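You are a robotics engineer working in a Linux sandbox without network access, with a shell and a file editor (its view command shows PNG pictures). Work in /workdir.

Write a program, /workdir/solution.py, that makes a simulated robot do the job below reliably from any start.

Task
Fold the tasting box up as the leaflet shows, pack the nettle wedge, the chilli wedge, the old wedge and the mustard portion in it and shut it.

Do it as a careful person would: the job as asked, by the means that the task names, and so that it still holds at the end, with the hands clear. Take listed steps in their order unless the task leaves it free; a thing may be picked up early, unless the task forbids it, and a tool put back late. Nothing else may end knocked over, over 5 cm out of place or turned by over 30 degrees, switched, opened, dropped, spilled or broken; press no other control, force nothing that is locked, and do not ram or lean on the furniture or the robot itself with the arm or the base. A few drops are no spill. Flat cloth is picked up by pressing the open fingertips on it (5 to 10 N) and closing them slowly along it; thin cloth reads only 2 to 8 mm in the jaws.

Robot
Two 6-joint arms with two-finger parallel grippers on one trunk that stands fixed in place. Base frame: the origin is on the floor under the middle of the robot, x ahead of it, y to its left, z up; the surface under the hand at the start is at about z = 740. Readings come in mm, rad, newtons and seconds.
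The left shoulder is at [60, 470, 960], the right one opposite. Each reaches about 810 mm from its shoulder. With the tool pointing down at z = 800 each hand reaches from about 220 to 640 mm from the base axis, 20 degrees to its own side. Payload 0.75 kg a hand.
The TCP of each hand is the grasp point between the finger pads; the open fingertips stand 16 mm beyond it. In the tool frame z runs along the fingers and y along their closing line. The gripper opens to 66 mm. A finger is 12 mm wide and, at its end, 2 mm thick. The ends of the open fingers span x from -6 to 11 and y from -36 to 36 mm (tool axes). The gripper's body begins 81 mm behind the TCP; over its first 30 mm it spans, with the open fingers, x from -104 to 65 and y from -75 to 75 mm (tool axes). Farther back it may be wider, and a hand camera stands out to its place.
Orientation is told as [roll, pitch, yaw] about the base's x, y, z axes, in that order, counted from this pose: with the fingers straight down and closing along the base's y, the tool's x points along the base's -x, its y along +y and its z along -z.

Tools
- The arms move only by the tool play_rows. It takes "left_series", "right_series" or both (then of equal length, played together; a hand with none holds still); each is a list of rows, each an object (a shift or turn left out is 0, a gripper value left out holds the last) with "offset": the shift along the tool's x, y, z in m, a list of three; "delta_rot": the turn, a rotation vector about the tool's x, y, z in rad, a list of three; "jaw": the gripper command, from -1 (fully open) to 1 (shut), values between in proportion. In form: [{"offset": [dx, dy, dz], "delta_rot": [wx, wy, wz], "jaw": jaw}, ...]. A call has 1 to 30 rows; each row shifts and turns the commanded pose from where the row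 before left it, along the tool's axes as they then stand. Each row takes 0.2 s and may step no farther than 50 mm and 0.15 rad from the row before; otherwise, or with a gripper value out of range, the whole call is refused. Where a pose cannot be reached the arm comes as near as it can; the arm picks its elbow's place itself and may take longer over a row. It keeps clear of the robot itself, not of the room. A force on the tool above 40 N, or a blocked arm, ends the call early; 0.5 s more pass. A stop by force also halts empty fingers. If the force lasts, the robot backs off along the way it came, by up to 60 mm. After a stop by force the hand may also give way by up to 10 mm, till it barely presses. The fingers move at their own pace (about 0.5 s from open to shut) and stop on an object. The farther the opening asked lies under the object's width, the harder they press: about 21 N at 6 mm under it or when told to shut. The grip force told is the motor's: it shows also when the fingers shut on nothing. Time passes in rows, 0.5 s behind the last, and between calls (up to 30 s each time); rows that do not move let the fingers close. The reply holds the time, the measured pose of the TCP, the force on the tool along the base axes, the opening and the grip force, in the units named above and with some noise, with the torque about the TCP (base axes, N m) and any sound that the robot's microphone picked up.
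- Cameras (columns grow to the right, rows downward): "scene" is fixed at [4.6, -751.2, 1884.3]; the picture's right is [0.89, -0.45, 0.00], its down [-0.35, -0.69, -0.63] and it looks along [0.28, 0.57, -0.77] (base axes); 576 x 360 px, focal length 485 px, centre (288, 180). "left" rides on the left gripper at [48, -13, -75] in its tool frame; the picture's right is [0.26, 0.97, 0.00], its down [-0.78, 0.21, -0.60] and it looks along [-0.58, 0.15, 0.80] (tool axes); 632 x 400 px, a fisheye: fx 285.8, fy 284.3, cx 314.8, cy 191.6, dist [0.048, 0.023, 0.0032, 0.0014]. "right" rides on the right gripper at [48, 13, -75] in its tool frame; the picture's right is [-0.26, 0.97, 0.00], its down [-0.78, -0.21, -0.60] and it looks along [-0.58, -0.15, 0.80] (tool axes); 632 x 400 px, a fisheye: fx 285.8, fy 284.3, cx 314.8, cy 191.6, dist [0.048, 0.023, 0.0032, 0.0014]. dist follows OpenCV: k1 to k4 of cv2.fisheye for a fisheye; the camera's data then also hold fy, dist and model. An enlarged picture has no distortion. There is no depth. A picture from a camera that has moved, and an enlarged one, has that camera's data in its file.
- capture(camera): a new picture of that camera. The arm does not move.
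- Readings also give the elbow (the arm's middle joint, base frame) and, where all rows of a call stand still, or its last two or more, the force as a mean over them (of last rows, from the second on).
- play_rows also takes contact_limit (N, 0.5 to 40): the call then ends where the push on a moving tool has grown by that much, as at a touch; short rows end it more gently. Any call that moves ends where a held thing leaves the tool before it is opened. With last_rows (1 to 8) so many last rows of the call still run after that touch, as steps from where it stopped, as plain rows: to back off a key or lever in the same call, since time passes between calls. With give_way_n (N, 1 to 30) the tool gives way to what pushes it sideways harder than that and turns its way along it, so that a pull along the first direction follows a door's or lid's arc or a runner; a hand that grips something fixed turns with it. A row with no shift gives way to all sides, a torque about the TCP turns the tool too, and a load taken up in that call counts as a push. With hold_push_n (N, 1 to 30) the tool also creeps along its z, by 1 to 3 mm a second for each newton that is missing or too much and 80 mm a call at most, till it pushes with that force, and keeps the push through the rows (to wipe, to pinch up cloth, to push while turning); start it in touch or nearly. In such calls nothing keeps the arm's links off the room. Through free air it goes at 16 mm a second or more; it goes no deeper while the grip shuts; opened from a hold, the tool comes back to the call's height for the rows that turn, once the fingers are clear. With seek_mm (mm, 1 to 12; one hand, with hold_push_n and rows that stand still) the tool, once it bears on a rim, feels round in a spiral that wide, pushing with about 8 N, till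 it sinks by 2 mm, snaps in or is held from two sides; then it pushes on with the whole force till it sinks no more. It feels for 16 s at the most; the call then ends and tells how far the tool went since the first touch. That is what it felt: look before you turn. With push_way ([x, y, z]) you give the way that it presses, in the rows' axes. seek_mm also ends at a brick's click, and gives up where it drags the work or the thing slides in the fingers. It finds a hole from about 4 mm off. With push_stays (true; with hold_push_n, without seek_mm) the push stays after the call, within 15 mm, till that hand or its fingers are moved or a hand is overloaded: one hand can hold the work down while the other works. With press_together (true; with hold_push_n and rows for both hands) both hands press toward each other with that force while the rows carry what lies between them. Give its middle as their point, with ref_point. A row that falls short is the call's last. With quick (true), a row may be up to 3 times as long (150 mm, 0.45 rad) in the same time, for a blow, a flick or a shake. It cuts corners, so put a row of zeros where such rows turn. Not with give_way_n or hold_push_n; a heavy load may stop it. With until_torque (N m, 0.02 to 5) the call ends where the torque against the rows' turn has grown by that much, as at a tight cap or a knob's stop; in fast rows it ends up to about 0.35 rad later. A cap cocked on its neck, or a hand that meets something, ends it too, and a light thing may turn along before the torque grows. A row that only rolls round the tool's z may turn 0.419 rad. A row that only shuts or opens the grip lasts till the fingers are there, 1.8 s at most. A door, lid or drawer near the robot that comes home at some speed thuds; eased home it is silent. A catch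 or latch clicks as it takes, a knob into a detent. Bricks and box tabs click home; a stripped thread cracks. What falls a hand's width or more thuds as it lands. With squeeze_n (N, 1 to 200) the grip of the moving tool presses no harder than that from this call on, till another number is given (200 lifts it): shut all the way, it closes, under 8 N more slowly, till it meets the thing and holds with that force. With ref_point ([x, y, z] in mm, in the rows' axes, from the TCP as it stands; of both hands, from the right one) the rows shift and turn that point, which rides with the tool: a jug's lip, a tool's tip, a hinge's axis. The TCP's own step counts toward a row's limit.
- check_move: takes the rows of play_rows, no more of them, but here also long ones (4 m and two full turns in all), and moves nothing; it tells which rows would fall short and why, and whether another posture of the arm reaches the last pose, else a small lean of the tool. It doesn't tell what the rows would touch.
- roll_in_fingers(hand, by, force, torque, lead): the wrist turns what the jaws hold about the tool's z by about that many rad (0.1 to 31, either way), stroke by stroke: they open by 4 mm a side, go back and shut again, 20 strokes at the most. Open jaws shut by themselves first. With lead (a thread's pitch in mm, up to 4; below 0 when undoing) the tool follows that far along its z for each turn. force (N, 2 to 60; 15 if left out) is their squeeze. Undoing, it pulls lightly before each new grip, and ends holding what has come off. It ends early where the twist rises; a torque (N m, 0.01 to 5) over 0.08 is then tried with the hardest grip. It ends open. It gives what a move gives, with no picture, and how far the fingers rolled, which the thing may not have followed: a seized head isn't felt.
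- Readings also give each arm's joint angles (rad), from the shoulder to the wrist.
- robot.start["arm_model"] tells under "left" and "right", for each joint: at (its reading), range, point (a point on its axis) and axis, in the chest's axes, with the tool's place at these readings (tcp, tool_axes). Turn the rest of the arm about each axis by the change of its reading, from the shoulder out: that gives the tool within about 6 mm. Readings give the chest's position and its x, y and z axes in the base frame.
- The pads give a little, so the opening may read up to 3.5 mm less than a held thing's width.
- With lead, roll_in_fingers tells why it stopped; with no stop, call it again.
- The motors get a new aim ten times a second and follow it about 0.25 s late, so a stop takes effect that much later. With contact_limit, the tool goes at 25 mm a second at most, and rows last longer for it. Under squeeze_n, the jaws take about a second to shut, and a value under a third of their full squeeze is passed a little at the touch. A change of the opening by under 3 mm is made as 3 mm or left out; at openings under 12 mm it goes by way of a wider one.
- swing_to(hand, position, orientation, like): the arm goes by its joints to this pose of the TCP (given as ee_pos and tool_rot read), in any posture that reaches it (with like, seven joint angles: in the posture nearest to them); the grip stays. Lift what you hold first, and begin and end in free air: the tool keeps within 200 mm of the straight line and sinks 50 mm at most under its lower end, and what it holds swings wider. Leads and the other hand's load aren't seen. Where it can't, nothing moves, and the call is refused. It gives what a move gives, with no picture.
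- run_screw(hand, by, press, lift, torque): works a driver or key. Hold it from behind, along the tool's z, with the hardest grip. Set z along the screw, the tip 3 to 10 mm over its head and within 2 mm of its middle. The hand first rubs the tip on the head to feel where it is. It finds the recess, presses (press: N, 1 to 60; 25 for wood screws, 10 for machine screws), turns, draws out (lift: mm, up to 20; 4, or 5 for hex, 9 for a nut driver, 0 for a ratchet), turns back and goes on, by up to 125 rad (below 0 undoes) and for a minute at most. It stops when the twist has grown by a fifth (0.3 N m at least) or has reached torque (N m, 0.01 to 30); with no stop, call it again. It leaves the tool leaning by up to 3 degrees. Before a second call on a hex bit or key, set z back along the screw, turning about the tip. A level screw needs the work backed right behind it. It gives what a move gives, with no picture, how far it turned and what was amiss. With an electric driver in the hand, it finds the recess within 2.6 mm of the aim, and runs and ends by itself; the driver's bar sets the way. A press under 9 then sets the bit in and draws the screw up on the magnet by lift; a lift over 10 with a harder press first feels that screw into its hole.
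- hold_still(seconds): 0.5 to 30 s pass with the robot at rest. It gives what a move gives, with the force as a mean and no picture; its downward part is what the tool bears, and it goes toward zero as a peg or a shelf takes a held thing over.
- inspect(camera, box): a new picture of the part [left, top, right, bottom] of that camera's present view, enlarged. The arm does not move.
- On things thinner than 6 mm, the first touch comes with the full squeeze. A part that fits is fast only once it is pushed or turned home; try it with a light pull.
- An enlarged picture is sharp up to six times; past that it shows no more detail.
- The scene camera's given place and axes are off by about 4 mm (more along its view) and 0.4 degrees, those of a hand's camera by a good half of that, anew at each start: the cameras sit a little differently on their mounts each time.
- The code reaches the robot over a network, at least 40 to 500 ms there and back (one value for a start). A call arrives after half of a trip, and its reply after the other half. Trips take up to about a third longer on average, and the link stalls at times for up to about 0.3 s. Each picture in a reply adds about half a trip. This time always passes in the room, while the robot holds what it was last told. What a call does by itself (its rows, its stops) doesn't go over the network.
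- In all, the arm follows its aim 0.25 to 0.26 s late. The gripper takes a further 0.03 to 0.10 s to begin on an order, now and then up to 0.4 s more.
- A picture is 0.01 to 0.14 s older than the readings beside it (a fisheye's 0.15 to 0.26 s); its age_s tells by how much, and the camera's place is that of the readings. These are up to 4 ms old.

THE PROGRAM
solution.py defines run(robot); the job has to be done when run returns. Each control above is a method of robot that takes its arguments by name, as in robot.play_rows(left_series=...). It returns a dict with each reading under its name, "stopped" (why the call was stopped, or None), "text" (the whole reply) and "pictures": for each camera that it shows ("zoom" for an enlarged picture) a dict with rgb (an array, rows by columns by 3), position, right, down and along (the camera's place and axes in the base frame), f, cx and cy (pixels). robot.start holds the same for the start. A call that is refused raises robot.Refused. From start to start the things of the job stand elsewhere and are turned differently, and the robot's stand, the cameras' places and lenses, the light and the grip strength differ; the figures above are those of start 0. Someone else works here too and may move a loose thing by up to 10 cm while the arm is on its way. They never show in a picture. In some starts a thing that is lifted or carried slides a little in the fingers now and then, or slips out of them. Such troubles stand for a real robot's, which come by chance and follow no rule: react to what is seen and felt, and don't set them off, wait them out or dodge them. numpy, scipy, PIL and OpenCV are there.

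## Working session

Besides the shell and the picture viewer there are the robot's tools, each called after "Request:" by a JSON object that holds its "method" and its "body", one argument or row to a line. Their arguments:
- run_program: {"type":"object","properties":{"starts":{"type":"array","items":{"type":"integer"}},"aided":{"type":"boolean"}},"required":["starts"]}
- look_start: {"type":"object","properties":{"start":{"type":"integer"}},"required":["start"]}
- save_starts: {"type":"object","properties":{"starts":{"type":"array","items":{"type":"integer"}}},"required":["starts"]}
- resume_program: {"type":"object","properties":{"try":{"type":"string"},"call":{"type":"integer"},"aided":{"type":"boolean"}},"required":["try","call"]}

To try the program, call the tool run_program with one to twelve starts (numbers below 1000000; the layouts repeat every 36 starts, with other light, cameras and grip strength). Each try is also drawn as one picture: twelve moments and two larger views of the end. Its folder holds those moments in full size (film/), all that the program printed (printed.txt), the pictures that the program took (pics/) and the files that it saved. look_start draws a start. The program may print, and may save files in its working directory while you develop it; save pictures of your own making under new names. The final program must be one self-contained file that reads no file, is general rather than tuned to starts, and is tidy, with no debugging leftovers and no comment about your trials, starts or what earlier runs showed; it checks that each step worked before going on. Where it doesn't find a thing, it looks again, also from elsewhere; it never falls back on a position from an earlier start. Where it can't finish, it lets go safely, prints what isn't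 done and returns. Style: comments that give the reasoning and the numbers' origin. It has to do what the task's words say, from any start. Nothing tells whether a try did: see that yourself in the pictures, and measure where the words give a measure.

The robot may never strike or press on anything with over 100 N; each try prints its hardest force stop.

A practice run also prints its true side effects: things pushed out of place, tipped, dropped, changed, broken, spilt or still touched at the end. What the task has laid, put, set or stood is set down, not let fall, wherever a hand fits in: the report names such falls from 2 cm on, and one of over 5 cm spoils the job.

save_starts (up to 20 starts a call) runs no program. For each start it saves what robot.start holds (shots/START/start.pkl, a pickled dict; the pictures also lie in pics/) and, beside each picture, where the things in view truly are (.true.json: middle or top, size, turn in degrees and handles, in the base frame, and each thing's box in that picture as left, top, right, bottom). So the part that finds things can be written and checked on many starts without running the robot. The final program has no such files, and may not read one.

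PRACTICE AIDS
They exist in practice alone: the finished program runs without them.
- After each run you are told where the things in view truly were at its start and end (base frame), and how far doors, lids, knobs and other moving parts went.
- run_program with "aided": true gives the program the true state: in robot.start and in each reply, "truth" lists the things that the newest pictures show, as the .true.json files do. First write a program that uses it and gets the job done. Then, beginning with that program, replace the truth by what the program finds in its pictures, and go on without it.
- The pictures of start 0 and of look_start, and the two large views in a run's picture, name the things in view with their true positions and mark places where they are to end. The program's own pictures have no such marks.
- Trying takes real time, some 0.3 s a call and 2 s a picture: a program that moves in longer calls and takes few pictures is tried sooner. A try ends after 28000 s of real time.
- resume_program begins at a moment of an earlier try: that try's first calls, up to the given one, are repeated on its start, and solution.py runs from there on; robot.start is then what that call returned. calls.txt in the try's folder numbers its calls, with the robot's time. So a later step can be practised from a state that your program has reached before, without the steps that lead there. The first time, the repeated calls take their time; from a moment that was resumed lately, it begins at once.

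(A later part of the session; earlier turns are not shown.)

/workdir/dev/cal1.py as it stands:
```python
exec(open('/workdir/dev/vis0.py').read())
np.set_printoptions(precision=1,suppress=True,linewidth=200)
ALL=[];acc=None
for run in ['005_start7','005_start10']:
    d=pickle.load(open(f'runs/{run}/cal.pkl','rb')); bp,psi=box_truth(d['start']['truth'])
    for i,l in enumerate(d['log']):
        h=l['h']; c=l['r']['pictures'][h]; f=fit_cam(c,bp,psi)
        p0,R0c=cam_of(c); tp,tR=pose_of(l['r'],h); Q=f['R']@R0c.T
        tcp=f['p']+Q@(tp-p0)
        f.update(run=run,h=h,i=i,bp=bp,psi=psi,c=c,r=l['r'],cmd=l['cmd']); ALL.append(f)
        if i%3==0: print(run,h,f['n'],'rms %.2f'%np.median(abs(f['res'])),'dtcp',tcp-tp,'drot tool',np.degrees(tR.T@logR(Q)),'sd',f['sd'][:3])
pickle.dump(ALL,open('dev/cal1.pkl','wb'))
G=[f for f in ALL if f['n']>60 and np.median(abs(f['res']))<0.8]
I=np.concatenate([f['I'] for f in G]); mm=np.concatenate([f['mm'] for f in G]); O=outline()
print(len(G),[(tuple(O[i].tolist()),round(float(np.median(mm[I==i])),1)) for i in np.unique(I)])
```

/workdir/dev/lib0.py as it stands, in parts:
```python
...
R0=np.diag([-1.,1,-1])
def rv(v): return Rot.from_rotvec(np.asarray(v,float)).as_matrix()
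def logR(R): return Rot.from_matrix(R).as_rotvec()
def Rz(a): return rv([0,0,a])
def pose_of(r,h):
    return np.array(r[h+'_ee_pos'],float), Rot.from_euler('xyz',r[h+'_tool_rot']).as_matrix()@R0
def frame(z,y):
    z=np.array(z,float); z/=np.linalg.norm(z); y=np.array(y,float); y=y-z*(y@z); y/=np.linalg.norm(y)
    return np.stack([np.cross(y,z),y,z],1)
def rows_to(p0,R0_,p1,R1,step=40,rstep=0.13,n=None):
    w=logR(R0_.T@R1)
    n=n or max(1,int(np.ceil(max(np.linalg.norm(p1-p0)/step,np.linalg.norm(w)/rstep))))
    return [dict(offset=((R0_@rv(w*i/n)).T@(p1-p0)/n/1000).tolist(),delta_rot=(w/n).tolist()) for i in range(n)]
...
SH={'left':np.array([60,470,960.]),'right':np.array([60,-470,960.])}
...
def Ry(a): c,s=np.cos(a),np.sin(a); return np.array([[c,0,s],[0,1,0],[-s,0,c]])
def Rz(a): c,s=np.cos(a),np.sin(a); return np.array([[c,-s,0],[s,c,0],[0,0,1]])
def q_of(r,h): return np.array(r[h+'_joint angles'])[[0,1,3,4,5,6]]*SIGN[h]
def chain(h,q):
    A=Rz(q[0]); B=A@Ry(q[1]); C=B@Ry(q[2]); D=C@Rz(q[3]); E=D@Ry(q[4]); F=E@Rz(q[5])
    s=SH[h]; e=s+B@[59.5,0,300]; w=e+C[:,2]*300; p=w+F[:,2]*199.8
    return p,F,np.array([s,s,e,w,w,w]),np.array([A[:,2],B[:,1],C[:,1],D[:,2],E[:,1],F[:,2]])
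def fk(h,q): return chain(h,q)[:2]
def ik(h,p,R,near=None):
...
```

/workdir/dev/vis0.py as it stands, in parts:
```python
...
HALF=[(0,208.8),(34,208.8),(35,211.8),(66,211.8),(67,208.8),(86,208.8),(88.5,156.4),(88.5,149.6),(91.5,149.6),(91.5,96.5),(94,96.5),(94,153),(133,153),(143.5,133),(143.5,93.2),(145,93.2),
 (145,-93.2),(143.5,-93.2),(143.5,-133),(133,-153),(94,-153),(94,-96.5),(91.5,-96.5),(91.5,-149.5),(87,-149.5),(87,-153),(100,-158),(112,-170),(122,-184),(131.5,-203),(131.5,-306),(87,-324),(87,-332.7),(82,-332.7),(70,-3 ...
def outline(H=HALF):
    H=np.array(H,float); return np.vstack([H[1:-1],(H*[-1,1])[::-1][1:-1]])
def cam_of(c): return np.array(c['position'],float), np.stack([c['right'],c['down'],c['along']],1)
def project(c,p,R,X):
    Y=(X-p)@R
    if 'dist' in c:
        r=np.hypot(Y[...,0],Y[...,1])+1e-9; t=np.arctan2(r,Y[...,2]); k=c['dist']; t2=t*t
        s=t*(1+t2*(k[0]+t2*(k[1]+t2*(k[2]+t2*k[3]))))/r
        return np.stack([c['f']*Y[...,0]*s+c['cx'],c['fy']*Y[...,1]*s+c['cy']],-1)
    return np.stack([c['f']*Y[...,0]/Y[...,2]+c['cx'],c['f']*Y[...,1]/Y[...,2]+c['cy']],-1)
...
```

```bash
cd /workdir; python3 - <<'E'
import re
s=open('dev/cal1.py').read()
s=s.replace("tp,tR=pose_of(l['r'],h);","sp,sR=pose_of(d['start'],h); cp,cR=cam_of(d['start']['pictures'][h]); tR=R0c@cR.T@sR; tp=p0+R0c@cR.T@(sp-cp);")
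s=s.replace("f.update(","f.update(tp=tp,tR=tR,tcp=tcp,Rt=Q@tR,")
open('dev/cal1.py','w').write(s)
import pickle
d=pickle.load(open('runs/005_start7/cal.pkl','rb')); print({k:v for k,v in d['log'][0]['r'].items() if k!='pictures'})
E
python3 dev/cal1.py
```

```text
{'stopped': None, 'text': 'taken', 'taken': ''}
005_start7 left 91 rms 0.21 dtcp [-4.4 -0.4  6.2] drot tool [-2.2 -4.5  3. ] sd [0.8 1.2 0.8]
005_start7 left 189 rms 0.16 dtcp [-1.5 -2.7  3.7] drot tool [-0.9 -4.1  0.5] sd [0.6 0.4 0.1]
005_start7 left 110 rms 0.19 dtcp [-12.6  -1.3  -1.1] drot tool [-2.   2.4  2.5] sd [1.8 0.5 1.5]
005_start7 left 163 rms 0.14 dtcp [-7.1  2.7  1.2] drot tool [-3.5  0.7  2.1] sd [0.3 0.4 0.4]
005_start7 left 180 rms 0.19 dtcp [-1.9  0.4  7.3] drot tool [-4.1  1.4  1.2] sd [0.5 0.4 0.4]
005_start7 left 112 rms 0.10 dtcp [-8.4 -4.7  5.4] drot tool [-2.7 -0.1  2.7] sd [0.2 0.2 0.2]
005_start7 left 191 rms 0.20 dtcp [-1.4 -5.1  9.4] drot tool [ 2.2 -1.7  2.2] sd [0.3 0.2 0.4]
005_start7 left 185 rms 0.15 dtcp [-3.7 -5.2  5.2] drot tool [-2.8 -2.1  2. ] sd [0.3 0.5 0.3]
005_start7 right 152 rms 0.29 dtcp [-1.2  4.4  0.7] drot tool [-1.4  3.1  2.8] sd [0.4 0.1 0.3]
005_start7 right 169 rms 0.17 dtcp [ 8.4 -1.4 -0.1] drot tool [-1.8  2.2  4. ] sd [0.8 0.3 0.1]
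005_start7 right 158 rms 0.24 dtcp [ 3.3 -0.9 -0.2] drot tool [-2.  -2.9  2.7] sd [0.4 0.2 0.4]
005_start7 right 179 rms 0.20 dtcp [ 2.1  3.5 -1.6] drot tool [-2.1 -2.7  2.6] sd [0.3 0.2 0.1]
005_start7 right 123 rms 0.29 dtcp [ 5.4 11.9 -1.2] drot tool [0.4 2.1 3.1] sd [1.  0.5 0.3]
005_start7 right 168 rms 0.16 dtcp [0.9 7.9 0.1] drot tool [ 1.2 -2.7  2.7] sd [0.3 0.2 0.2]
005_start7 right 198 rms 0.18 dtcp [ 0.3  6.5 -1.1] drot tool [-1.9 -2.5  2.7] sd [0.1 0.1 0.2]
005_start10 left 87 rms 0.09 dtcp [ 1.8 -1.9  5.8] drot tool [-3.3 -1.1  0.6] sd [0.8 0.8 0.6]
005_start10 left 151 rms 0.17 dtcp [-7.8  0.4 -5.8] drot tool [-3.3 -0.8  1.3] sd [0.1 0.2 0.2]
005_start10 left 100 rms 0.11 dtcp [ 2.4 -5.1  8.1] drot tool [-3.  -2.2 -0.3] sd [2.4 2.1 1.1]
005_start10 left 182 rms 0.18 dtcp [ 3.2  4.7 -0.5] drot tool [-3.5 -0.7  0.3] sd [0.1 0.3 0.1]
005_start10 left 193 rms 0.14 dtcp [-3.2  2.6 -4.8] drot tool [-2.7  1.4  0.9] sd [0.2 0.3 0.3]
005_start10 left 200 rms 0.25 dtcp [2.  2.6 0.6] drot tool [-2.9  1.9  0.2] sd [0.2 0.2 0.1]
005_start10 left 101 rms 0.12 dtcp [ 4.4 -3.5  2.5] drot tool [-3.8 -0.7 -0.2] sd [3.6 5.9 1. ]
005_start10 left 192 rms 0.26 dtcp [-2.   0.7 -4.9] drot tool [-2.7  3.  -0.4] sd [0.3 0.3 0.3]
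005_start10 right 227 rms 0.23 dtcp [ 2.9 -8.7  2.7] drot tool [-1.1  1.8  1. ] sd [0.1 0.2 0.1]
005_start10 right 233 rms 0.22 dtcp [ 1.8 -7.3  1.8] drot tool [-1.2  1.6  1.1] sd [0.1 0.1 0.2]
005_start10 right 149 rms 0.24 dtcp [ 4.  -7.9  3.5] drot tool [-1.4  1.1  1.6] sd [0.6 0.4 0.3]
005_start10 right 125 rms 0.22 dtcp [ 6.5 -3.5  1.7] drot tool [0.5 3.2 1.7] sd [0.8 0.5 0.2]
005_start10 right 94 rms 0.12 dtcp [  3.6 -17.3  -0.2] drot tool [-2.3  1.7  0.1] sd [1.  1.6 0.8]
005_start10 right 146 rms 0.12 dtcp [ 6.4 -8.9  3. ] drot tool [-1.  -0.   1.7] sd [0.8 0.6 0.6]
005_start10 right 161 rms 0.32 dtcp [ 1.5 -6.3  6.6] drot tool [ 1.3  1.8 -0.2] sd [0.6 0.5 0.3]
88 [((35.0, 211.8), -0.1), ((67.0, 208.8), -0.0), ((86.0, 208.8), 0.6), ((94.0, 153.0), 0.7), ((133.0, 153.0), 0.3), ((143.5, 133.0), -0.2), ((145.0, 93.2), -0.0), ((143.5, -93.2), -0.5), ((143.5, -133.0), -0.4), ((133.0, -153.0), -0.0), ((87.0, -153.0), -0.9), ((100.0, -158.0), -0.2), ((112.0, -170.0), -0.1), ((122.0, -184.0), -0.2), ((131.5, -203.0), 0.3), ((131.5, -306.0), 0.8), ((82.0, -332.7), 0.2), ((70.0, -377.7), -0.4), ((-70.0, -377.7), 0.0), ((-87.0, -324.0), 0.3), ((-131.5, -306.0), 0.2), ((-131.5, -203.0), -0.3), ((-122.0, -184.0), -0.3), ((-112.0, -170.0), -0.2), ((-100.0, -158.0), -0.9), ((-94.0, -153.0), -0.0), ((-133.0, -153.0), -0.4), ((-143.5, -133.0), -0.4), ((-145.0, -93.2), 0.0), ((-143.5, 93.2), -0.2), ((-143.5, 133.0), -0.0), ((-133.0, 153.0), 0.3), ((-88.5, 156.4), 0.2), ((-86.0, 208.8), -0.2), ((-66.0, 211.8), -0.3), ((-34.0, 208.8), -0.1)]
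```

```bash
cd /workdir; python3 -c "import matplotlib" 2>&1; cat > dev/plot.py <<'E'
import numpy as np,cv2
def scat(sets,title='',W=290,H=220,line=False):
    im=np.full((H,W,3),255,np.uint8); xs=np.concatenate([np.asarray(s[0],float) for s in sets]); ys=np.concatenate([np.asarray(s[1],float) for s in sets])
    x0,x1,y0,y1=xs.min(),xs.max()+1e-9,ys.min(),ys.max()+1e-9
    f=lambda x,y:(int(35+(x-x0)/(x1-x0)*(W-45)),int(H-20-(y-y0)/(y1-y0)*(H-40)))
    if x0<0<x1: cv2.line(im,f(0,y0),f(0,y1),(200,200,200))
    if y0<0<y1: cv2.line(im,f(x0,0),f(x1,0),(200,200,200))
    for s,c in zip(sets,[(255,0,0),(0,0,255),(0,160,0),(0,0,0),(200,0,200),(0,170,220)]*9):
        pts=[f(x,y) for x,y in zip(*s)]
        for q in pts: cv2.circle(im,q,2,c,-1)
        if line: cv2.polylines(im,[np.array(pts)],False,c)
    for t,q in [('%.3g'%y1,(0,24)),('%.3g'%y0,(0,H-20)),('%.3g'%x0,(30,H-4)),('%.3g'%x1,(W-45,H-4)),(title,(60,12))]: cv2.putText(im,t,q,0,0.4,(0,0,0),1)
    cv2.rectangle(im,(0,0),(W-1,H-1),(150,150,150)); return im
def grid(ims,n):
    ims=list(ims)+[np.zeros_like(ims[0])]*(-len(ims)%n); return np.vstack([np.hstack(ims[i:i+n]) for i in range(0,len(ims),n)])
E
cat > dev/cal2.py <<'E'
exec(open('/workdir/dev/vis0.py').read()); exec(open('/workdir/dev/plot.py').read())
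np.set_printoptions(precision=2,suppress=True,linewidth=200)
ALL=pickle.load(open('dev/cal1.pkl','rb')); ims=[]
def gt(h,q):
    p,R,P,A=chain(h,q); pts=[(P[1]+P[2])/2,(P[2]+P[3])/2,p+R@[-15,0,-115]]; ms=[0.8,0.9,0.75]; use=[(0,1,2),(0,1,2),(1,2),(2,),(2,),(2,)]
    return np.array([sum(np.cross(pts[k]-P[j],[0,0,-9.81e-3*ms[k]])@A[j] for k in use[j]) for j in range(6)])
for run in ['005_start7','005_start10']:
  for h in SH:
    G=[f for f in ALL if f['run']==run and f['h']==h]; D=[];T=[];S=[];Q=[]; prev=None
    for f in G:
        q=ik(h,f['tp'],f['tR']); qt=ik(h,f['tcp'],f['Rt'],q)
        if prev is not None and qt is not None and f['sd'][:3].max()<1.0: D.append(np.degrees(qt-q)); T.append(gt(h,q)); S.append(np.sign(q-prev)); Q.append(q)
        prev=q
    D,T,S,Q=map(np.array,(D,T,S,Q)); T[:,0]=Q[:,0]
    for j in range(6): ims.append(scat([(T[S[:,j]>0,j],D[S[:,j]>0,j]),(T[S[:,j]<0,j],D[S[:,j]<0,j])],f'{run} {h} j{j+1}'))
cv2.imwrite('dev/v.png',grid(ims,6))
E
python3 dev/cal2.py
```

```text
Traceback (most recent call last):
  File "<string>", line 1, in <module>
    import matplotlib
ModuleNotFoundError: No module named 'matplotlib'
```

View /workdir/dev/v.png

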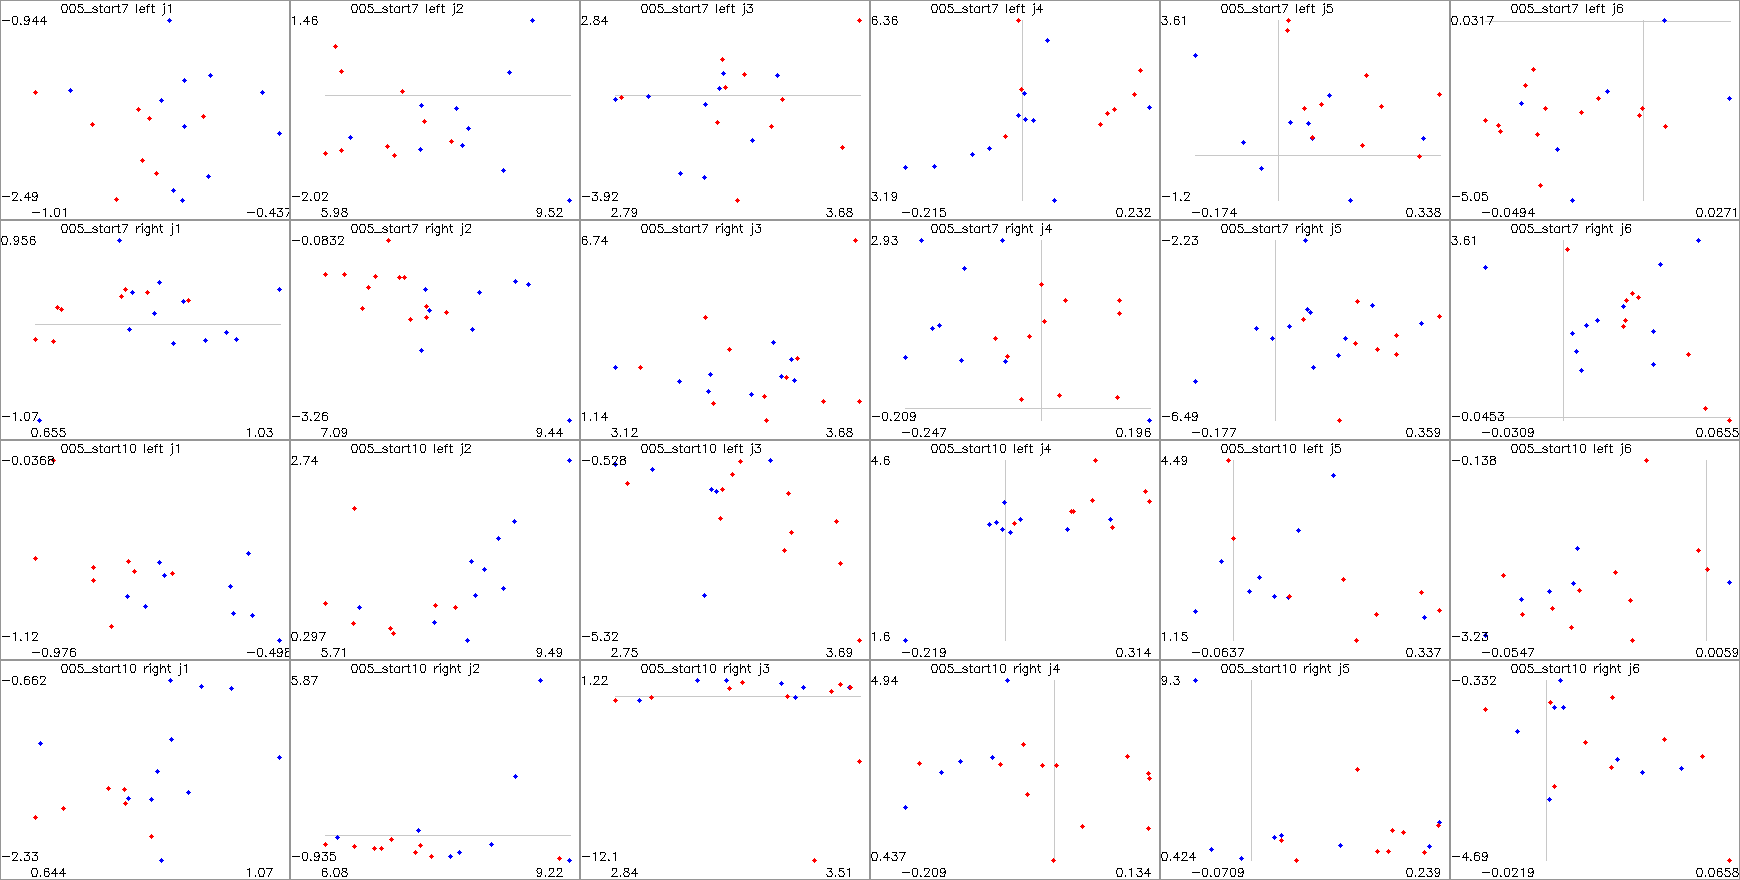

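```bash
cd /workdir; cat > dev/cal3.py <<'E'
exec(open('/workdir/dev/vis0.py').read()); exec(open('/workdir/dev/plot.py').read())
np.set_printoptions(precision=2,suppress=True,linewidth=200)
ALL=pickle.load(open('dev/cal1.pkl','rb')); ims=[]
def gt(h,q):
    p,R,P,A=chain(h,q); pts=[(P[1]+P[2])/2,(P[2]+P[3])/2,p+R@[-15,0,-115]]; ms=[0.8,0.9,0.75]; use=[(0,1,2),(0,1,2),(1,2),(2,),(2,),(2,)]
    return np.array([sum(np.cross(pts[k]-P[j],[0,0,-9.81e-3*ms[k]])@A[j] for k in use[j]) for j in range(6)])
GR={'off':6,'mount':6,'base':6,'grav':6,'back':6,'dir':6,'len':3,'ecc':12,'gain':6}
def chain2(h,q,ln):
    A=Rz(q[0]); B=A@Ry(q[1]); C=B@Ry(q[2]); F=C@Rz(q[3])@Ry(q[4])@Rz(q[5])
    return SH[h]+B@[59.5,0,300+ln[0]]+C[:,2]*(300+ln[1])+F[:,2]*(199.8+ln[2]),F
for run in ['005_start7','005_start10']:
  for h in SH:
    G=[f for f in ALL if f['run']==run and f['h']==h]; prev=None
    for f in G:
        q=ik(h,f['tp'],f['tR']); f['q']=q; f['T']=gt(h,q); f['S']=np.sign(q-prev) if prev is not None else 0*q; prev=q
        p0,Rc=cam_of(f['c']); f['mp']=f['tR'].T@(p0-f['tp']); f['mR']=f['tR'].T@Rc
    G=[f for f in G[1:] if f['sd'][:3].max()<1.0]
    for groups in [['off'],['off','mount'],['off','mount','base'],['off','mount','grav'],['off','mount','back'],['off','mount','dir'],['off','mount','len'],['off','mount','gain'],['off','mount','base','grav'],['off','mount','base','grav','back','dir'],['off','mount','base','grav','ecc']]:
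        def un(x):
            o={g:np.zeros(n) for g,n in GR.items()}; i=0
            for g in groups: o[g]=x[i:i+GR[g]]; i+=GR[g]
            return o
        def res(x,raw=False):
            o=un(x); out=[]
            for f in G:
                q=f['q']+np.radians(o['off']+o['grav']*f['T']+o['back']*np.tanh(f['T']/0.03)*[0,0,0,1,1,1]+o['dir']*f['S']+o['ecc'][:6]*np.sin(f['q'])+o['ecc'][6:]*np.cos(f['q'])+o['gain']*f['q'])
                p,R=chain2(h,q,o['len']); Q=rv(np.radians(o['base'][3:])); p=SH[h]+Q@(p-SH[h])+o['base'][:3]; R=Q@R
                cp=p+R@(f['mp']+o['mount'][:3]); cR=R@rv(np.radians(o['mount'][3:]))@f['mR']
                e=logR(f['R']@cR.T); piv=cp+cR[:,2]*100; d=f['p']+f['R'][:,2]*100-piv
                out.append(np.r_[d,np.degrees(e)*3])
            return np.array(out) if raw else np.r_[np.ravel(out),x*0.05]
        s=least_squares(res,np.zeros(sum(GR[g] for g in groups)),loss='soft_l1')
        e=res(s.x,True); print(run,h,len(G),'+'.join(groups).ljust(30),np.sqrt((e**2).mean(0))/[1,1,1,3,3,3], {k:np.round(v,1).tolist() for k,v in un(s.x).items() if k in groups} if groups==['off','mount','base','grav'] else '')
E
python3 dev/cal3.py
```

```text
005_start7 left 19 off                            [2.05 3.77 1.52 0.36 0.47 0.34] 
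005_start7 left 19 off+mount                      [1.14 1.78 1.18 0.25 0.35 0.3 ] 
005_start7 left 19 off+mount+base                 [1.21 1.66 1.09 0.24 0.31 0.3 ] 
005_start7 left 19 off+mount+grav                 [1.23 1.65 1.16 0.29 0.32 0.3 ] 
005_start7 left 19 off+mount+back                 [1.17 1.69 1.19 0.29 0.32 0.29] 
005_start7 left 19 off+mount+dir                  [1.1  1.72 1.14 0.27 0.34 0.3 ] 
005_start7 left 19 off+mount+len                  [1.33 1.5  1.17 0.25 0.35 0.3 ] 
005_start7 left 19 off+mount+gain                 [1.27 1.49 1.18 0.29 0.31 0.32] 
005_start7 left 19 off+mount+base+grav            [1.35 1.49 1.07 0.27 0.26 0.3 ] {'off': [-0.6, 2.1, -1.5, 4.5, -0.3, -1.8], 'mount': [2.4, -3.0, -6.8, -0.2, 0.0, 0.0], 'base': [-4.5, -1.0, 5.0, -0.3, -0.3, -0.6], 'grav': [-0.0, -0.1, 0.3, 0.8, 0.2, -1.7]}
005_start7 left 19 off+mount+base+grav+back+dir   [1.28 1.43 1.05 0.28 0.27 0.3 ] 
005_start7 left 19 off+mount+base+grav+ecc        [1.46 1.2  0.97 0.24 0.26 0.35] 
005_start7 right 20 off                            [2.   1.69 1.2  0.4  0.57 0.3 ] 
005_start7 right 20 off+mount                      [2.11 1.41 1.14 0.35 0.58 0.24] 
005_start7 right 20 off+mount+base                 [1.86 0.97 1.24 0.28 0.56 0.13] 
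005_start7 right 20 off+mount+grav                 [2.   1.31 1.17 0.36 0.54 0.2 ] 
005_start7 right 20 off+mount+back                 [2.01 1.46 1.18 0.38 0.53 0.19] 
005_start7 right 20 off+mount+dir                  [2.07 1.37 1.15 0.39 0.55 0.22] 
005_start7 right 20 off+mount+len                  [1.82 0.97 1.07 0.29 0.55 0.16] 
005_start7 right 20 off+mount+gain                 [1.86 1.04 1.12 0.36 0.57 0.21] 
005_start7 right 20 off+mount+base+grav            [1.85 1.08 1.08 0.23 0.52 0.15] {'off': [-0.1, 0.2, -1.7, 0.8, -2.9, 1.8], 'mount': [-2.2, 0.6, -1.6, 0.3, 0.2, 0.6], 'base': [-7.4, -1.4, -6.4, 0.2, 0.1, -0.1], 'grav': [0.0, -0.1, 0.6, -0.8, -1.6, -8.2]}
005_start7 right 20 off+mount+base+grav+back+dir   [1.75 1.11 1.   0.22 0.55 0.15] 
005_start7 right 20 off+mount+base+grav+ecc        [1.64 0.87 0.89 0.21 0.52 0.13] 
005_start10 left 17 off                            [1.61 1.83 1.   0.29 0.5  0.19] 
005_start10 left 17 off+mount                      [1.47 1.62 0.95 0.19 0.39 0.19] 
005_start10 left 17 off+mount+base                 [1.26 0.96 0.92 0.14 0.37 0.23] 
005_start10 left 17 off+mount+grav                 [1.35 1.43 0.9  0.21 0.43 0.2 ] 
005_start10 left 17 off+mount+back                 [1.44 1.59 0.94 0.19 0.4  0.2 ] 
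005_start10 left 17 off+mount+dir                  [1.46 1.55 0.95 0.2  0.39 0.18] 
005_start10 left 17 off+mount+len                  [1.37 1.29 0.93 0.16 0.37 0.2 ] 
005_start10 left 17 off+mount+gain                 [1.47 1.17 0.94 0.19 0.4  0.19] 
005_start10 left 17 off+mount+base+grav            [1.25 0.96 0.91 0.14 0.37 0.23] {'off': [-0.5, -0.7, 0.4, 3.2, 1.3, -1.4], 'mount': [0.5, -1.0, -2.9, -0.1, -0.3, -0.7], 'base': [6.4, -2.7, -1.2, 0.5, 0.4, -0.5], 'grav': [-0.0, 0.0, -0.0, -0.3, -0.2, -0.6]}
005_start10 left 17 off+mount+base+grav+back+dir   [1.19 0.85 0.92 0.15 0.37 0.23] 
005_start10 left 17 off+mount+base+grav+ecc        [1.32 0.77 0.9  0.17 0.37 0.12] 
005_start10 right 17 off                            [3.29 2.56 1.75 0.52 0.64 0.48] 
005_start10 right 17 off+mount                      [2.41 2.53 1.69 0.5  0.55 0.47] 
005_start10 right 17 off+mount+base                 [1.99 1.41 1.55 0.5  0.57 0.52] 
005_start10 right 17 off+mount+grav                 [2.17 2.44 1.36 0.47 0.63 0.48] 
005_start10 right 17 off+mount+back                 [2.22 2.59 1.7  0.47 0.6  0.47] 
005_start10 right 17 off+mount+dir                  [2.35 2.51 1.68 0.5  0.55 0.43] 
005_start10 right 17 off+mount+len                  [2.01 2.16 1.46 0.5  0.52 0.48] 
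005_start10 right 17 off+mount+gain                 [2.15 2.27 1.43 0.48 0.58 0.42] 
005_start10 right 17 off+mount+base+grav            [1.83 1.56 1.46 0.42 0.6  0.51] {'off': [-0.2, -2.6, 2.0, 2.4, 1.5, -1.6], 'mount': [-0.1, -2.9, -7.7, -0.5, 0.1, 0.7], 'base': [9.1, 0.9, -8.5, -1.2, 0.4, -0.2], 'grav': [-0.0, 0.0, -0.3, -1.6, -1.4, -0.4]}
005_start10 right 17 off+mount+base+grav+back+dir   [1.78 1.53 1.35 0.42 0.62 0.43] 
005_start10 right 17 off+mount+base+grav+ecc        [2.32 1.1  0.93 0.45 0.5  0.29] 
```

```bash
cd /workdir; cat > dev/cal4.py <<'E'
exec(open('/workdir/dev/vis0.py').read()); exec(open('/workdir/dev/plot.py').read())
import sys
np.set_printoptions(precision=2,suppress=True,linewidth=200)
ALL=pickle.load(open('dev/cal1.pkl','rb'))
def gt(h,q):
    p,R,P,A=chain(h,q); pts=[(P[1]+P[2])/2,(P[2]+P[3])/2,p+R@[-15,0,-115]]; ms=[0.8,0.9,0.75]; use=[(0,1,2),(0,1,2),(1,2),(2,),(2,),(2,)]
    return np.array([sum(np.cross(pts[k]-P[j],[0,0,-9.81e-3*ms[k]])@A[j] for k in use[j]) for j in range(6)])
GR={'off':6,'mount':6,'base':6,'grav':6,'back':6,'dir':6,'len':3,'ecc':12,'gain':6,'lens':5}
def chain2(h,q,ln):
    A=Rz(q[0]); B=A@Ry(q[1]); C=B@Ry(q[2]); F=C@Rz(q[3])@Ry(q[4])@Rz(q[5])
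    return SH[h]+B@[59.5,0,300+ln[0]]+C[:,2]*(300+ln[1])+F[:,2]*(199.8+ln[2]),F
O=outline(); nO=len(O); nH=len(HALF)-2
# outline corrections: per (mirrored) segment offset + slope
def segid(i): return np.where(i<nH,i,np.where(i==nO-1,nH,2*nH-2-i))
sets=[]
for run in ['005_start7','005_start10']:
  for h in SH:
    G=[f for f in ALL if f['run']==run and f['h']==h]; prev=None
    for f in G:
        q=ik(h,f['tp'],f['tR']); f['q']=q; f['T']=gt(h,q); f['S']=np.sign(q-prev) if prev is not None else 0*q; prev=q
        p0,Rc=cam_of(f['c']); f['mp']=f['tR'].T@(p0-f['tp']); f['mR']=f['tR'].T@Rc
        a=O[f['I']]; b=O[(f['I']+1)%nO]; t=(b-a); L=np.linalg.norm(t,axis=1); t/=L[:,None]
        f['N3']=np.c_[-t[:,1],t[:,0],0*L]@Rz(f['psi']).T; f['s']=(((f['P']-a)*t).sum(1)/L-0.5)*np.where(f['I']<nH,1,-1); f['sid']=segid(f['I'])
    sets.append((run,h,[f for f in G[1:] if np.median(abs(f['res']))<0.4]))
def camp(f,h,o):
    q=f['q']+np.radians(o['off']+o['grav']*f['T']+o['back']*np.tanh(f['T']/0.03)*[0,0,0,1,1,1]+o['dir']*f['S']+o['ecc'][:6]*np.sin(f['q'])+o['ecc'][6:]*np.cos(f['q'])+o['gain']*f['q'])
    p,R=chain2(h,q,o['len']); Q=rv(np.radians(o['base'][3:])); p=SH[h]+Q@(p-SH[h])+o['base'][:3]; R=Q@R
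    return p+R@(f['mp']+o['mount'][:3]),R@rv(np.radians(o['mount'][3:]))@f['mR']
def pres(f,h,o,oc):
    c=dict(f['c']); l=o['lens']; c['f']+=l[0]; c['fy']+=l[0]; c['cx']+=l[1]; c['cy']+=l[2]; c['dist']=c['dist']+[l[3]*0.01,0,0,0]
    X=f['X']+f['N3']*(oc[0][f['sid']]+oc[1][f['sid']]*f['s'])[:,None]
    return ((project(c,*camp(f,h,o),X)-f['m'])*f['nn']).sum(1)+l[4]
def solve(groups,oc,freeo):
    n=sum(GR[g] for g in groups)
    def un(x):
        o={g:np.zeros(n) for g,n in GR.items()}; i=0
        for g in groups: o[g]=x[i:i+GR[g]]; i+=GR[g]
        return o
    X=np.zeros((4,n)); oc=oc.copy()
    for it in range(12):
        no=oc.size if freeo else 0; H=np.eye(4*n+no)*0.02; g=np.r_[X.ravel(),oc.ravel()[:no]]*0.02; rr=[]
        for k,(run,h,G) in enumerate(sets):
            F=lambda x,oc:np.concatenate([pres(f,h,un(x),oc) for f in G])
            r=F(X[k],oc); J=np.zeros((len(r),4*n+no)); rr.append(r)
            for i in range(n): d=np.zeros(n); d[i]=1e-3; J[:,k*n+i]=(F(X[k]+d,oc)-r)/1e-3
            if freeo:
                e=(F(X[k],oc+[[1e-3],[0]])-r)/1e-3; sid=np.concatenate([f['sid'] for f in G]); s=np.concatenate([f['s'] for f in G])
                J[np.arange(len(r)),4*n+sid]=e; J[np.arange(len(r)),4*n+nH+1+sid]=e*s
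            w=1/(1+(r/max(0.5,20*0.4**it))**2); H+=J.T@(J*w[:,None]); g+=J.T@(w*r)
        d=-np.linalg.solve(H,g); X+=d[:4*n].reshape(4,n)
        if freeo: oc+=d[4*n:].reshape(2,-1)
    print('+'.join(groups).ljust(40),[round(float(np.median(abs(r))),3) for r in rr],flush=True)
    return [un(x) for x in X],oc
if __name__=='__main__':
    os,oc=solve(['off','mount','base','grav','lens'],np.zeros((2,nH+1)),True)
    for o in os: print({k:np.round(v,2).tolist() for k,v in o.items() if v.any()})
    print([(tuple(O[i].tolist()) if i<nH else 'top',round(oc[0,i],1),round(oc[1,i],1)) for i in range(nH+1) if oc[0,i]])
    pickle.dump((os,oc),open('dev/cal4.pkl','wb'))
    for gs in [[],['grav'],['base'],['len'],['base','grav','back'],['base','grav','dir'],['base','grav','len'],['base','grav','gain']]: solve(['off','mount','lens']+gs,oc,False)
E
time python3 dev/cal4.py | sed 's/np.float64//g'
```

```text
off+mount+base+grav+lens                 [0.141, 0.137, 0.176, 0.131]
{'off': [-0.66, -0.37, 0.24, 4.41, -0.16, -1.53], 'mount': [3.14, -2.28, -7.39, 0.02, -0.11, -0.22], 'base': [-0.38, -1.29, -0.09, 0.33, 0.27, -0.66], 'grav': [0.0, -0.0, -0.03, -0.16, -0.15, -0.27], 'lens': [0.31, -0.7, 0.38, -0.12, 0.0]}
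{'off': [-0.14, 0.2, -0.15, 0.88, -2.89, 1.16], 'mount': [-2.82, -0.23, -0.71, 0.15, 0.05, 1.01], 'base': [-9.41, -1.29, -2.03, 0.21, -0.16, -0.14], 'grav': [0.0, 0.01, -0.01, -0.18, -0.2, -0.5], 'lens': [0.11, -0.37, 1.12, -0.0, 0.15]}
{'off': [-0.49, -0.26, 0.31, 3.15, 1.26, -1.36], 'mount': [0.17, -1.2, -3.04, -0.05, -0.29, -0.54], 'base': [5.35, -1.59, -1.53, 0.26, 0.2, -0.49], 'grav': [0.0, -0.01, 0.0, -0.04, -0.16, -0.01], 'lens': [1.06, -1.08, 0.56, -0.17, -0.26]}
{'off': [-0.41, -0.16, 0.41, 2.38, 1.27, -1.54], 'mount': [1.69, -2.03, -5.33, -0.3, -0.09, 0.44], 'base': [5.88, -0.57, -1.3, -0.01, -0.04, -0.41], 'grav': [0.0, -0.01, -0.02, -0.01, -0.05, 0.02], 'lens': [0.47, -0.04, -0.34, -0.11, 0.02]}
[((35.0, 211.8), (0.7), (-0.0)), ((67.0, 208.8), (0.7), (-0.1)), ((86.0, 208.8), (0.6), (0.3)), ((94.0, 153.0), (2.0), (0.1)), ((133.0, 153.0), (0.7), (-0.4)), ((143.5, 133.0), (-0.3), (-0.1)), ((145.0, 93.2), (0.1), (-0.1)), ((143.5, -93.2), (-0.3), (0.2)), ((143.5, -133.0), (-0.4), (0.3)), ((133.0, -153.0), (-0.4), (0.1)), ((87.0, -153.0), (-0.7), (1.1)), ((100.0, -158.0), (0.1), (0.3)), ((112.0, -170.0), (0.1), (-0.7)), ((122.0, -184.0), (0.2), (0.1)), ((131.5, -203.0), (1.0), (-0.1)), ((131.5, -306.0), (2.0), (-0.5)), ((82.0, -332.7), (0.6), (0.1)), ((70.0, -377.7), (-0.6), (-0.0)), ('top', (0.7), (-0.1))]
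off+mount+lens                           [0.162, 0.34, 0.37, 0.268]
off+mount+lens+grav                      [0.16, 0.274, 0.254, 0.248]
off+mount+lens+base                      [0.145, 0.144, 0.178, 0.135]
off+mount+lens+len                       [0.166, 0.282, 0.23, 0.256]
off+mount+lens+base+grav+back            [0.141, 0.136, 0.174, 0.129]
off+mount+lens+base+grav+dir             [0.137, 0.128, 0.167, 0.122]
off+mount+lens+base+grav+len             [0.144, 0.132, 0.176, 0.132]
off+mount+lens+base+grav+gain            [0.143, 0.133, 0.169, 0.129]
real	0m30.531s
user	0m59.688s
sys	0m0.206s
```

```bash
cd /workdir
cat > dev/lag1.py <<'E'
exec(open('/workdir/dev/vis0.py').read()); exec(open('/workdir/dev/plot.py').read())
ALL=pickle.load(open('dev/cal1.pkl','rb')); ims=[]
def gt(h,q):
    p,R,P,A=chain(h,q); pts=[(P[1]+P[2])/2,(P[2]+P[3])/2,p+R@[-15,0,-115]]; ms=[0.8,0.9,0.75]; use=[(0,1,2),(0,1,2),(1,2),(2,),(2,),(2,)]
    return np.array([sum(np.cross(pts[k]-P[j],[0,0,-9.81e-3*ms[k]])@A[j] for k in use[j]) for j in range(6)])
for run in ['005_start7','005_start10']:
  for h in SH:
    G=[f for f in ALL if f['run']==run and f['h']==h]; D=[];T=[];S=[]; prev=None
    for f in G:
        qc=ik(h,*f['cmd']); q=ik(h,f['tp'],f['tR'],qc)
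        if prev is not None:
            p0,R0_=prev; p1,R1=f['cmd']; qb=ik(h,p1+(p0-p1)*0.1,R1@rv(logR(R1.T@R0_)*0.1),qc)
            D.append(np.degrees(q-qc)); T.append(gt(h,q)); S.append(np.degrees(qc-qb))
        prev=f['cmd']
    D,T,S=map(np.array,(D,T,S))
    for j in range(6): ims.append(scat([(np.clip(S[:,j],-4,4),D[:,j])],f'{run} {h} j{j+1}'))
cv2.imwrite('dev/v.png',grid(ims,6))
E
python3 dev/lag1.py
```

```text
(no output)
```

View /workdir/dev/v.png

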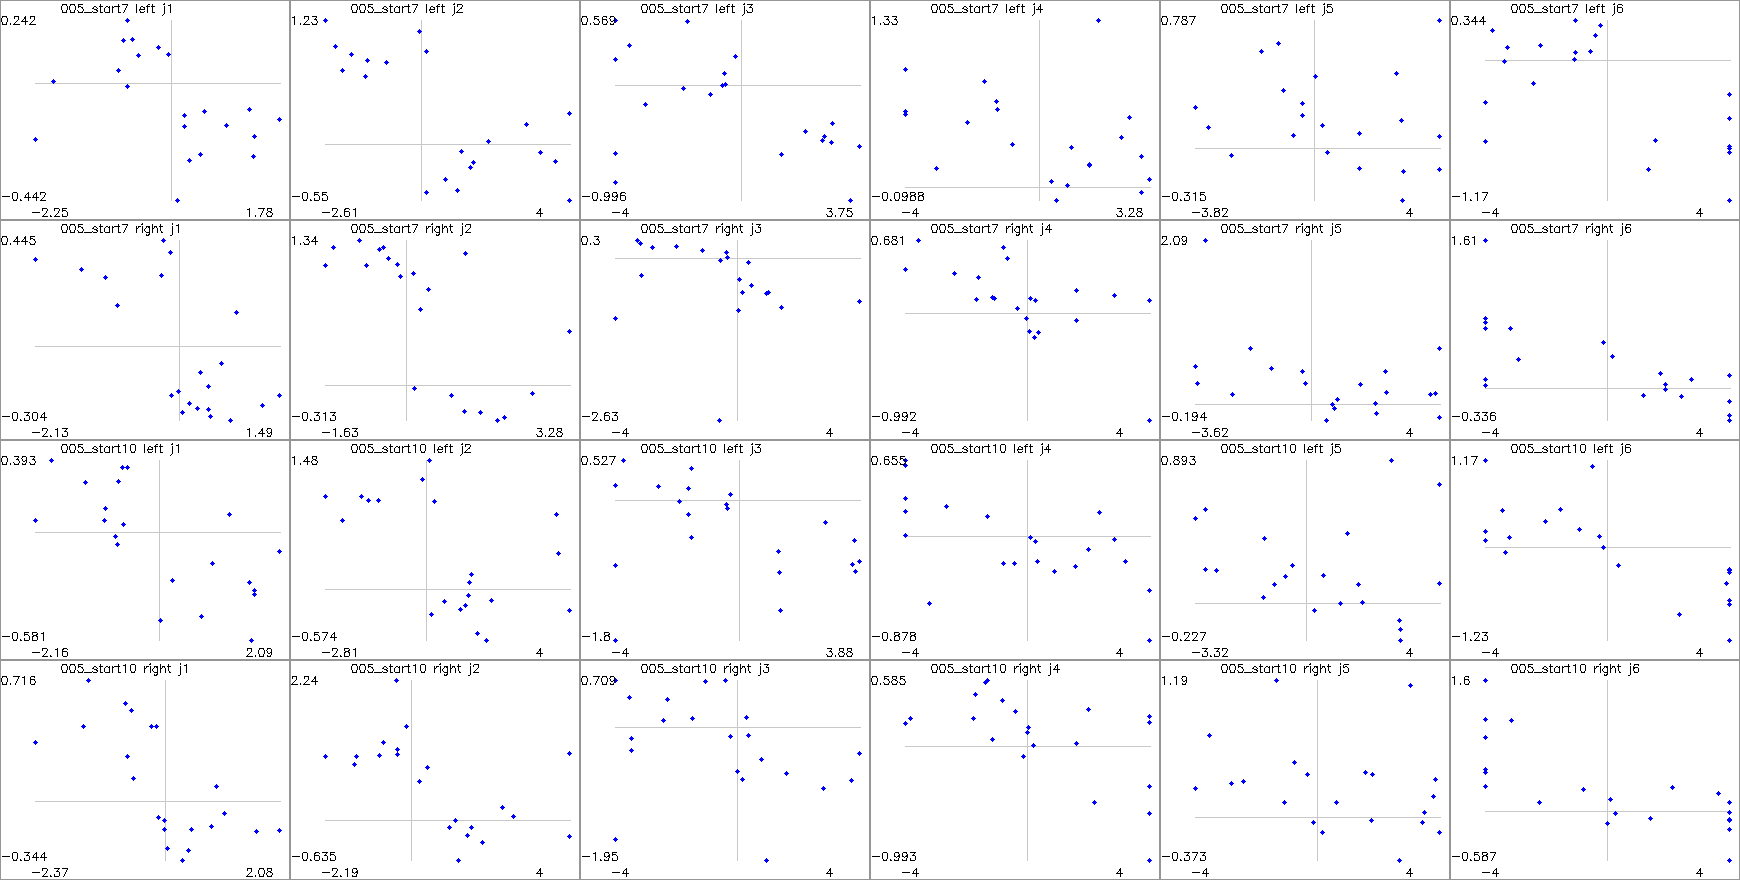

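```bash
cd /workdir; cat dev/lib0.py > solution.py; cat >> solution.py <<'E'
def rpy(R): return Rot.from_matrix(R@R0.T).as_euler('xyz').tolist()
def run(robot):
    np.set_printoptions(precision=2,suppress=True,linewidth=200)
    rng=np.random.default_rng(1); log=[]; C={}; Q={}; Qc={}
    for h,y in (('left',1),('right',-1)):
        p=np.array([400,230*y,900.]); R=rv([-0.3*y,0,0])@R0
        r=robot.swing_to(hand=h,position=p.tolist(),orientation=rpy(R)); C[h]=(p,R); Q[h]=ik(h,p,R); Qc[h]=Q[h].copy()
        print(r['time_s'],np.degrees(q_of(r,h)-Q[h]))
    def play(paths,**k):
        a={}
        for h,path in paths.items():
            rows=[]
            for p,R in path: rows+=rows_to(*C[h],p,R,n=1); C[h]=(p,R)
            a[h+'_series']=rows
        return robot.play_rows(**a,**k)
    for i in range(70):
        n=int(rng.choice([2,4,8])); amp=rng.choice([0.01,0.03,0.1])*(0.5 if n==2 else 1); paths={}; D={}
        for h in SH:
            q1=Q[h]+np.clip(Qc[h]+rng.uniform(-1,1,6)*[.12,.1,.12,.3,.3,.4]-Q[h],-amp,amp)
            paths[h]=[fk(h,Q[h]+(q1-Q[h])*(k+1)/n) for k in range(n)]; D[h]=q1-Q[h]; Q[h]=q1
        r=play(paths); r2=robot.hold_still(seconds=0.8) if i%2 else None
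        log.append(dict(Q=dict(Q),D=D,n=n,r=r,r2=r2))
    pickle.dump(log,open('servo.pkl','wb'))
    def go(h,p,R,jaw=None):
        rows=rows_to(*C[h],p,R); C[h]=(p,R)
        if jaw is not None: rows[0]['jaw']=jaw
        for i in range(0,len(rows),30): r=robot.play_rows(**{h+'_series':rows[i:i+30]})
        return robot.hold_still(seconds=0.8)
    go('right',np.array([330,-430,1000.]),R0)
    sc=robot.start['pictures']['scene']; pics=[]
    for h in ['left']:
        p=np.array([430,200,800.]); d=p+[0,0,60]-sc['position']; d/=np.linalg.norm(d)
        z=np.cross(d,np.cross([0,0,-1],d)); z/=np.linalg.norm(z)
        z=np.array([0.8,-0.2,-0.6]); z-=d*(z@d); z/=np.linalg.norm(z)
        Rb=frame(z,np.cross(z,d))
        print(ik(h,p,Rb),ik(h,p,Rb@Rz(np.pi)))
        if abs(ik(h,p,Rb)[5])>1.57: Rb=Rb@Rz(np.pi)
        p=np.array([470,150,880.])
        for jaw in (-1,1):
            for a in (0,-np.pi/2,-np.pi/4,np.pi/4,np.pi/2)[::-jaw]:
                R=Rb@Rz(a); r=go(h,p,R,jaw)
                Y=p-R[:,2]*70-sc['position']; x=sc['f']*(Y@sc['right'])/(Y@sc['along'])+288; y=sc['f']*(Y@sc['down'])/(Y@sc['along'])+180
                w=sc['f']*140/(Y@sc['along'])
                z=robot.inspect(camera='scene',box=[int(x-w*1.6),int(y-w),int(x+w*1.6),int(y+w)])
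                pics.append((r,z['pictures']['zoom']))
    pickle.dump(pics,open('grip.pkl','wb'))
E
```

```text
(no output)
```

Request:
{"method": "run_program", "body": {
  "starts": [7]
}}

```text
start 7: the program ran to its end; ended at 218 s after 139 calls; force stops 0; side effects: none; picture: runs/006_start7/film.png
truly, at the start (base frame, mm): tasting box middle [471.0, 109.0, 741.0], turned 171.0 degrees; nettle wedge middle [667.0, 384.0, 752.0], turned -165.0 degrees; tasting box inside top [470.0, 108.0, 743.0], turned 171.0 degrees; chilli wedge middle [451.0, 410.0, 752.0], turned -143.0 degrees; old wedge middle [529.0, -438.0, 752.0], turned 9.0 degrees; mustard portion middle [418.0, -361.0, 752.0], turned 89.0 degrees; tasting box right front ear middle [372.0, 248.0, 741.0], turned to -0.0 degrees (shut 90.0, open 0.0); tasting box wall top middle [494.0, 261.0, 741.0], turned to -0.0 degrees (shut 90.0, open 0.0); tasting box front wall middle [489.0, 231.0, 741.0], turned to -0.0 degrees (shut 90.0, open 0.0); tasting box inner wall middle [498.0, 290.0, 741.0], turned to -0.0 degrees (shut 90.0, open 0.0); tasting box right side middle [354.0, 127.0, 741.0], turned to 0.0 degrees (shut 90.0, open 0.0); tasting box right lid wing middle [327.0, -117.0, 741.0], turned to 0.0 degrees (shut 90.0, open 0.0); tasting box left front ear middle [606.0, 213.0, 741.0], turned to -0.0 degrees (shut 90.0, open 0.0); tasting box right back ear middle [336.0, 6.0, 741.0], turned to 0.0 degrees (shut 90.0, open 0.0); tasting box left side middle [588.0, 92.0, 741.0], turned to 0.0 degrees (shut 90.0, open 0.0); tasting box lid middle [435.0, -129.0, 741.0], turned to 0.0 degrees (shut 90.0, open 0.0)
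truly, at the end (base frame, mm): tasting box middle [471.0, 109.0, 741.0], turned 171.0 degrees; nettle wedge middle [667.0, 384.0, 752.0], turned -165.0 degrees; tasting box inside top [470.0, 108.0, 743.0], turned 171.0 degrees; chilli wedge middle [451.0, 410.0, 752.0], turned -143.0 degrees; old wedge middle [529.0, -438.0, 752.0], turned 9.0 degrees; mustard portion middle [418.0, -361.0, 752.0], turned 89.0 degrees; tasting box front wall middle [489.0, 231.0, 741.0], turned to -0.0 degrees (shut 90.0, open 0.0); tasting box right side middle [354.0, 127.0, 741.0], turned to 0.0 degrees (shut 90.0, open 0.0); tasting box wall top middle [494.0, 261.0, 741.0], turned to -0.0 degrees (shut 90.0, open 0.0); tasting box right front ear middle [372.0, 248.0, 741.0], turned to -0.0 degrees (shut 90.0, open 0.0); tasting box inner wall middle [498.0, 290.0, 741.0], turned to -0.0 degrees (shut 90.0, open 0.0); tasting box left side middle [588.0, 92.0, 741.0], turned to 0.0 degrees (shut 90.0, open 0.0); tasting box back wall middle [452.0, -13.0, 741.0], turned to -0.0 degrees (shut 90.0, open 0.0); tasting box left front ear middle [606.0, 213.0, 741.0], turned to -0.0 degrees (shut 90.0, open 0.0); tasting box right back ear middle [336.0, 6.0, 741.0], turned to 0.0 degrees (shut 90.0, open 0.0); tasting box left back ear middle [569.0, -30.0, 741.0], turned to 0.0 degrees (shut 90.0, open 0.0)
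truly, parts that move: tasting box right front ear turns from 90 (shut) to 0 (open) degrees: -0 at the start, -0 to -0 on the way, -0 at the end; tasting box wall top turns from 90 (shut) to 0 (open) degrees: -0 at the start, -0 to -0 on the way, -0 at the end; tasting box front wall turns from 90 (shut) to 0 (open) degrees: -0 at the start, -0 to -0 on the way, -0 at the end; tasting box inner wall turns from 90 (shut) to 0 (open) degrees: -0 at the start, -0 to -0 on the way, -0 at the end; tasting box right side turns from 90 (shut) to 0 (open) degrees: 0 at the start, 0 to 0 on the way, 0 at the end; tasting box right lid wing turns from 90 (shut) to 0 (open) degrees: 0 at the start, 0 to 0 on the way, 0 at the end; tasting box left front ear turns from 90 (shut) to 0 (open) degrees: -0 at the start, -0 to -0 on the way, -0 at the end; tasting box right back ear turns from 90 (shut) to 0 (open) degrees: 0 at the start, 0 to 0 on the way, 0 at the end
1.5 [-0.17  0.32  0.16  0.12  0.21  0.15]
3.2 [ 0.28  1.7  -0.18 -0.52  0.61  0.59]
[-0.72  0.55  2.33  2.86  0.81 -2.1 ] [-0.72  0.55  2.33  2.86  0.81  1.04]
```

```bash
cd /workdir; cat runs/006_start7/printed.txt | head; cat > dev/lag2.py <<'E'
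exec(open('/workdir/dev/vis0.py').read()); exec(open('/workdir/dev/plot.py').read())
L=pickle.load(open('runs/006_start7/servo.pkl','rb')); ims=[]
for h in SH:
    E=np.degrees([ik(h,*pose_of(l['r'],h),l['Q'][h])-l['Q'][h] for l in L]); V=np.degrees([l['D'][h]/(0.2*l['n']) for l in L]); D=np.degrees([l['D'][h] for l in L])
    E2=np.degrees([ik(h,*pose_of(l['r2'],h),l['Q'][h])-l['Q'][h] for l in L[1::2]])
    for j in range(6): k=abs(D[:,j])>1.3; ims.append(scat([(V[k,j],E[k,j]),(V[1::2][k[1::2],j],E2[k[1::2],j]),(V[~k,j],E[~k,j])],f'{h} j{j+1} err vs deg/s'))
pics=pickle.load(open('runs/006_start7/grip.pkl','rb'))
g=grid([cv2.resize((255*(p['rgb'][...,::-1]/255.)**0.6).astype('u1'),(580,362)) for r,p in pics[:5]+pics[6:]],3)
cv2.imwrite('dev/v.png',np.vstack([grid(ims,6),g]))
E
python3 dev/lag2.py
```

```text
1.5 [-0.17  0.32  0.16  0.12  0.21  0.15]
3.2 [ 0.28  1.7  -0.18 -0.52  0.61  0.59]
[-0.72  0.55  2.33  2.86  0.81 -2.1 ] [-0.72  0.55  2.33  2.86  0.81  1.04]
```

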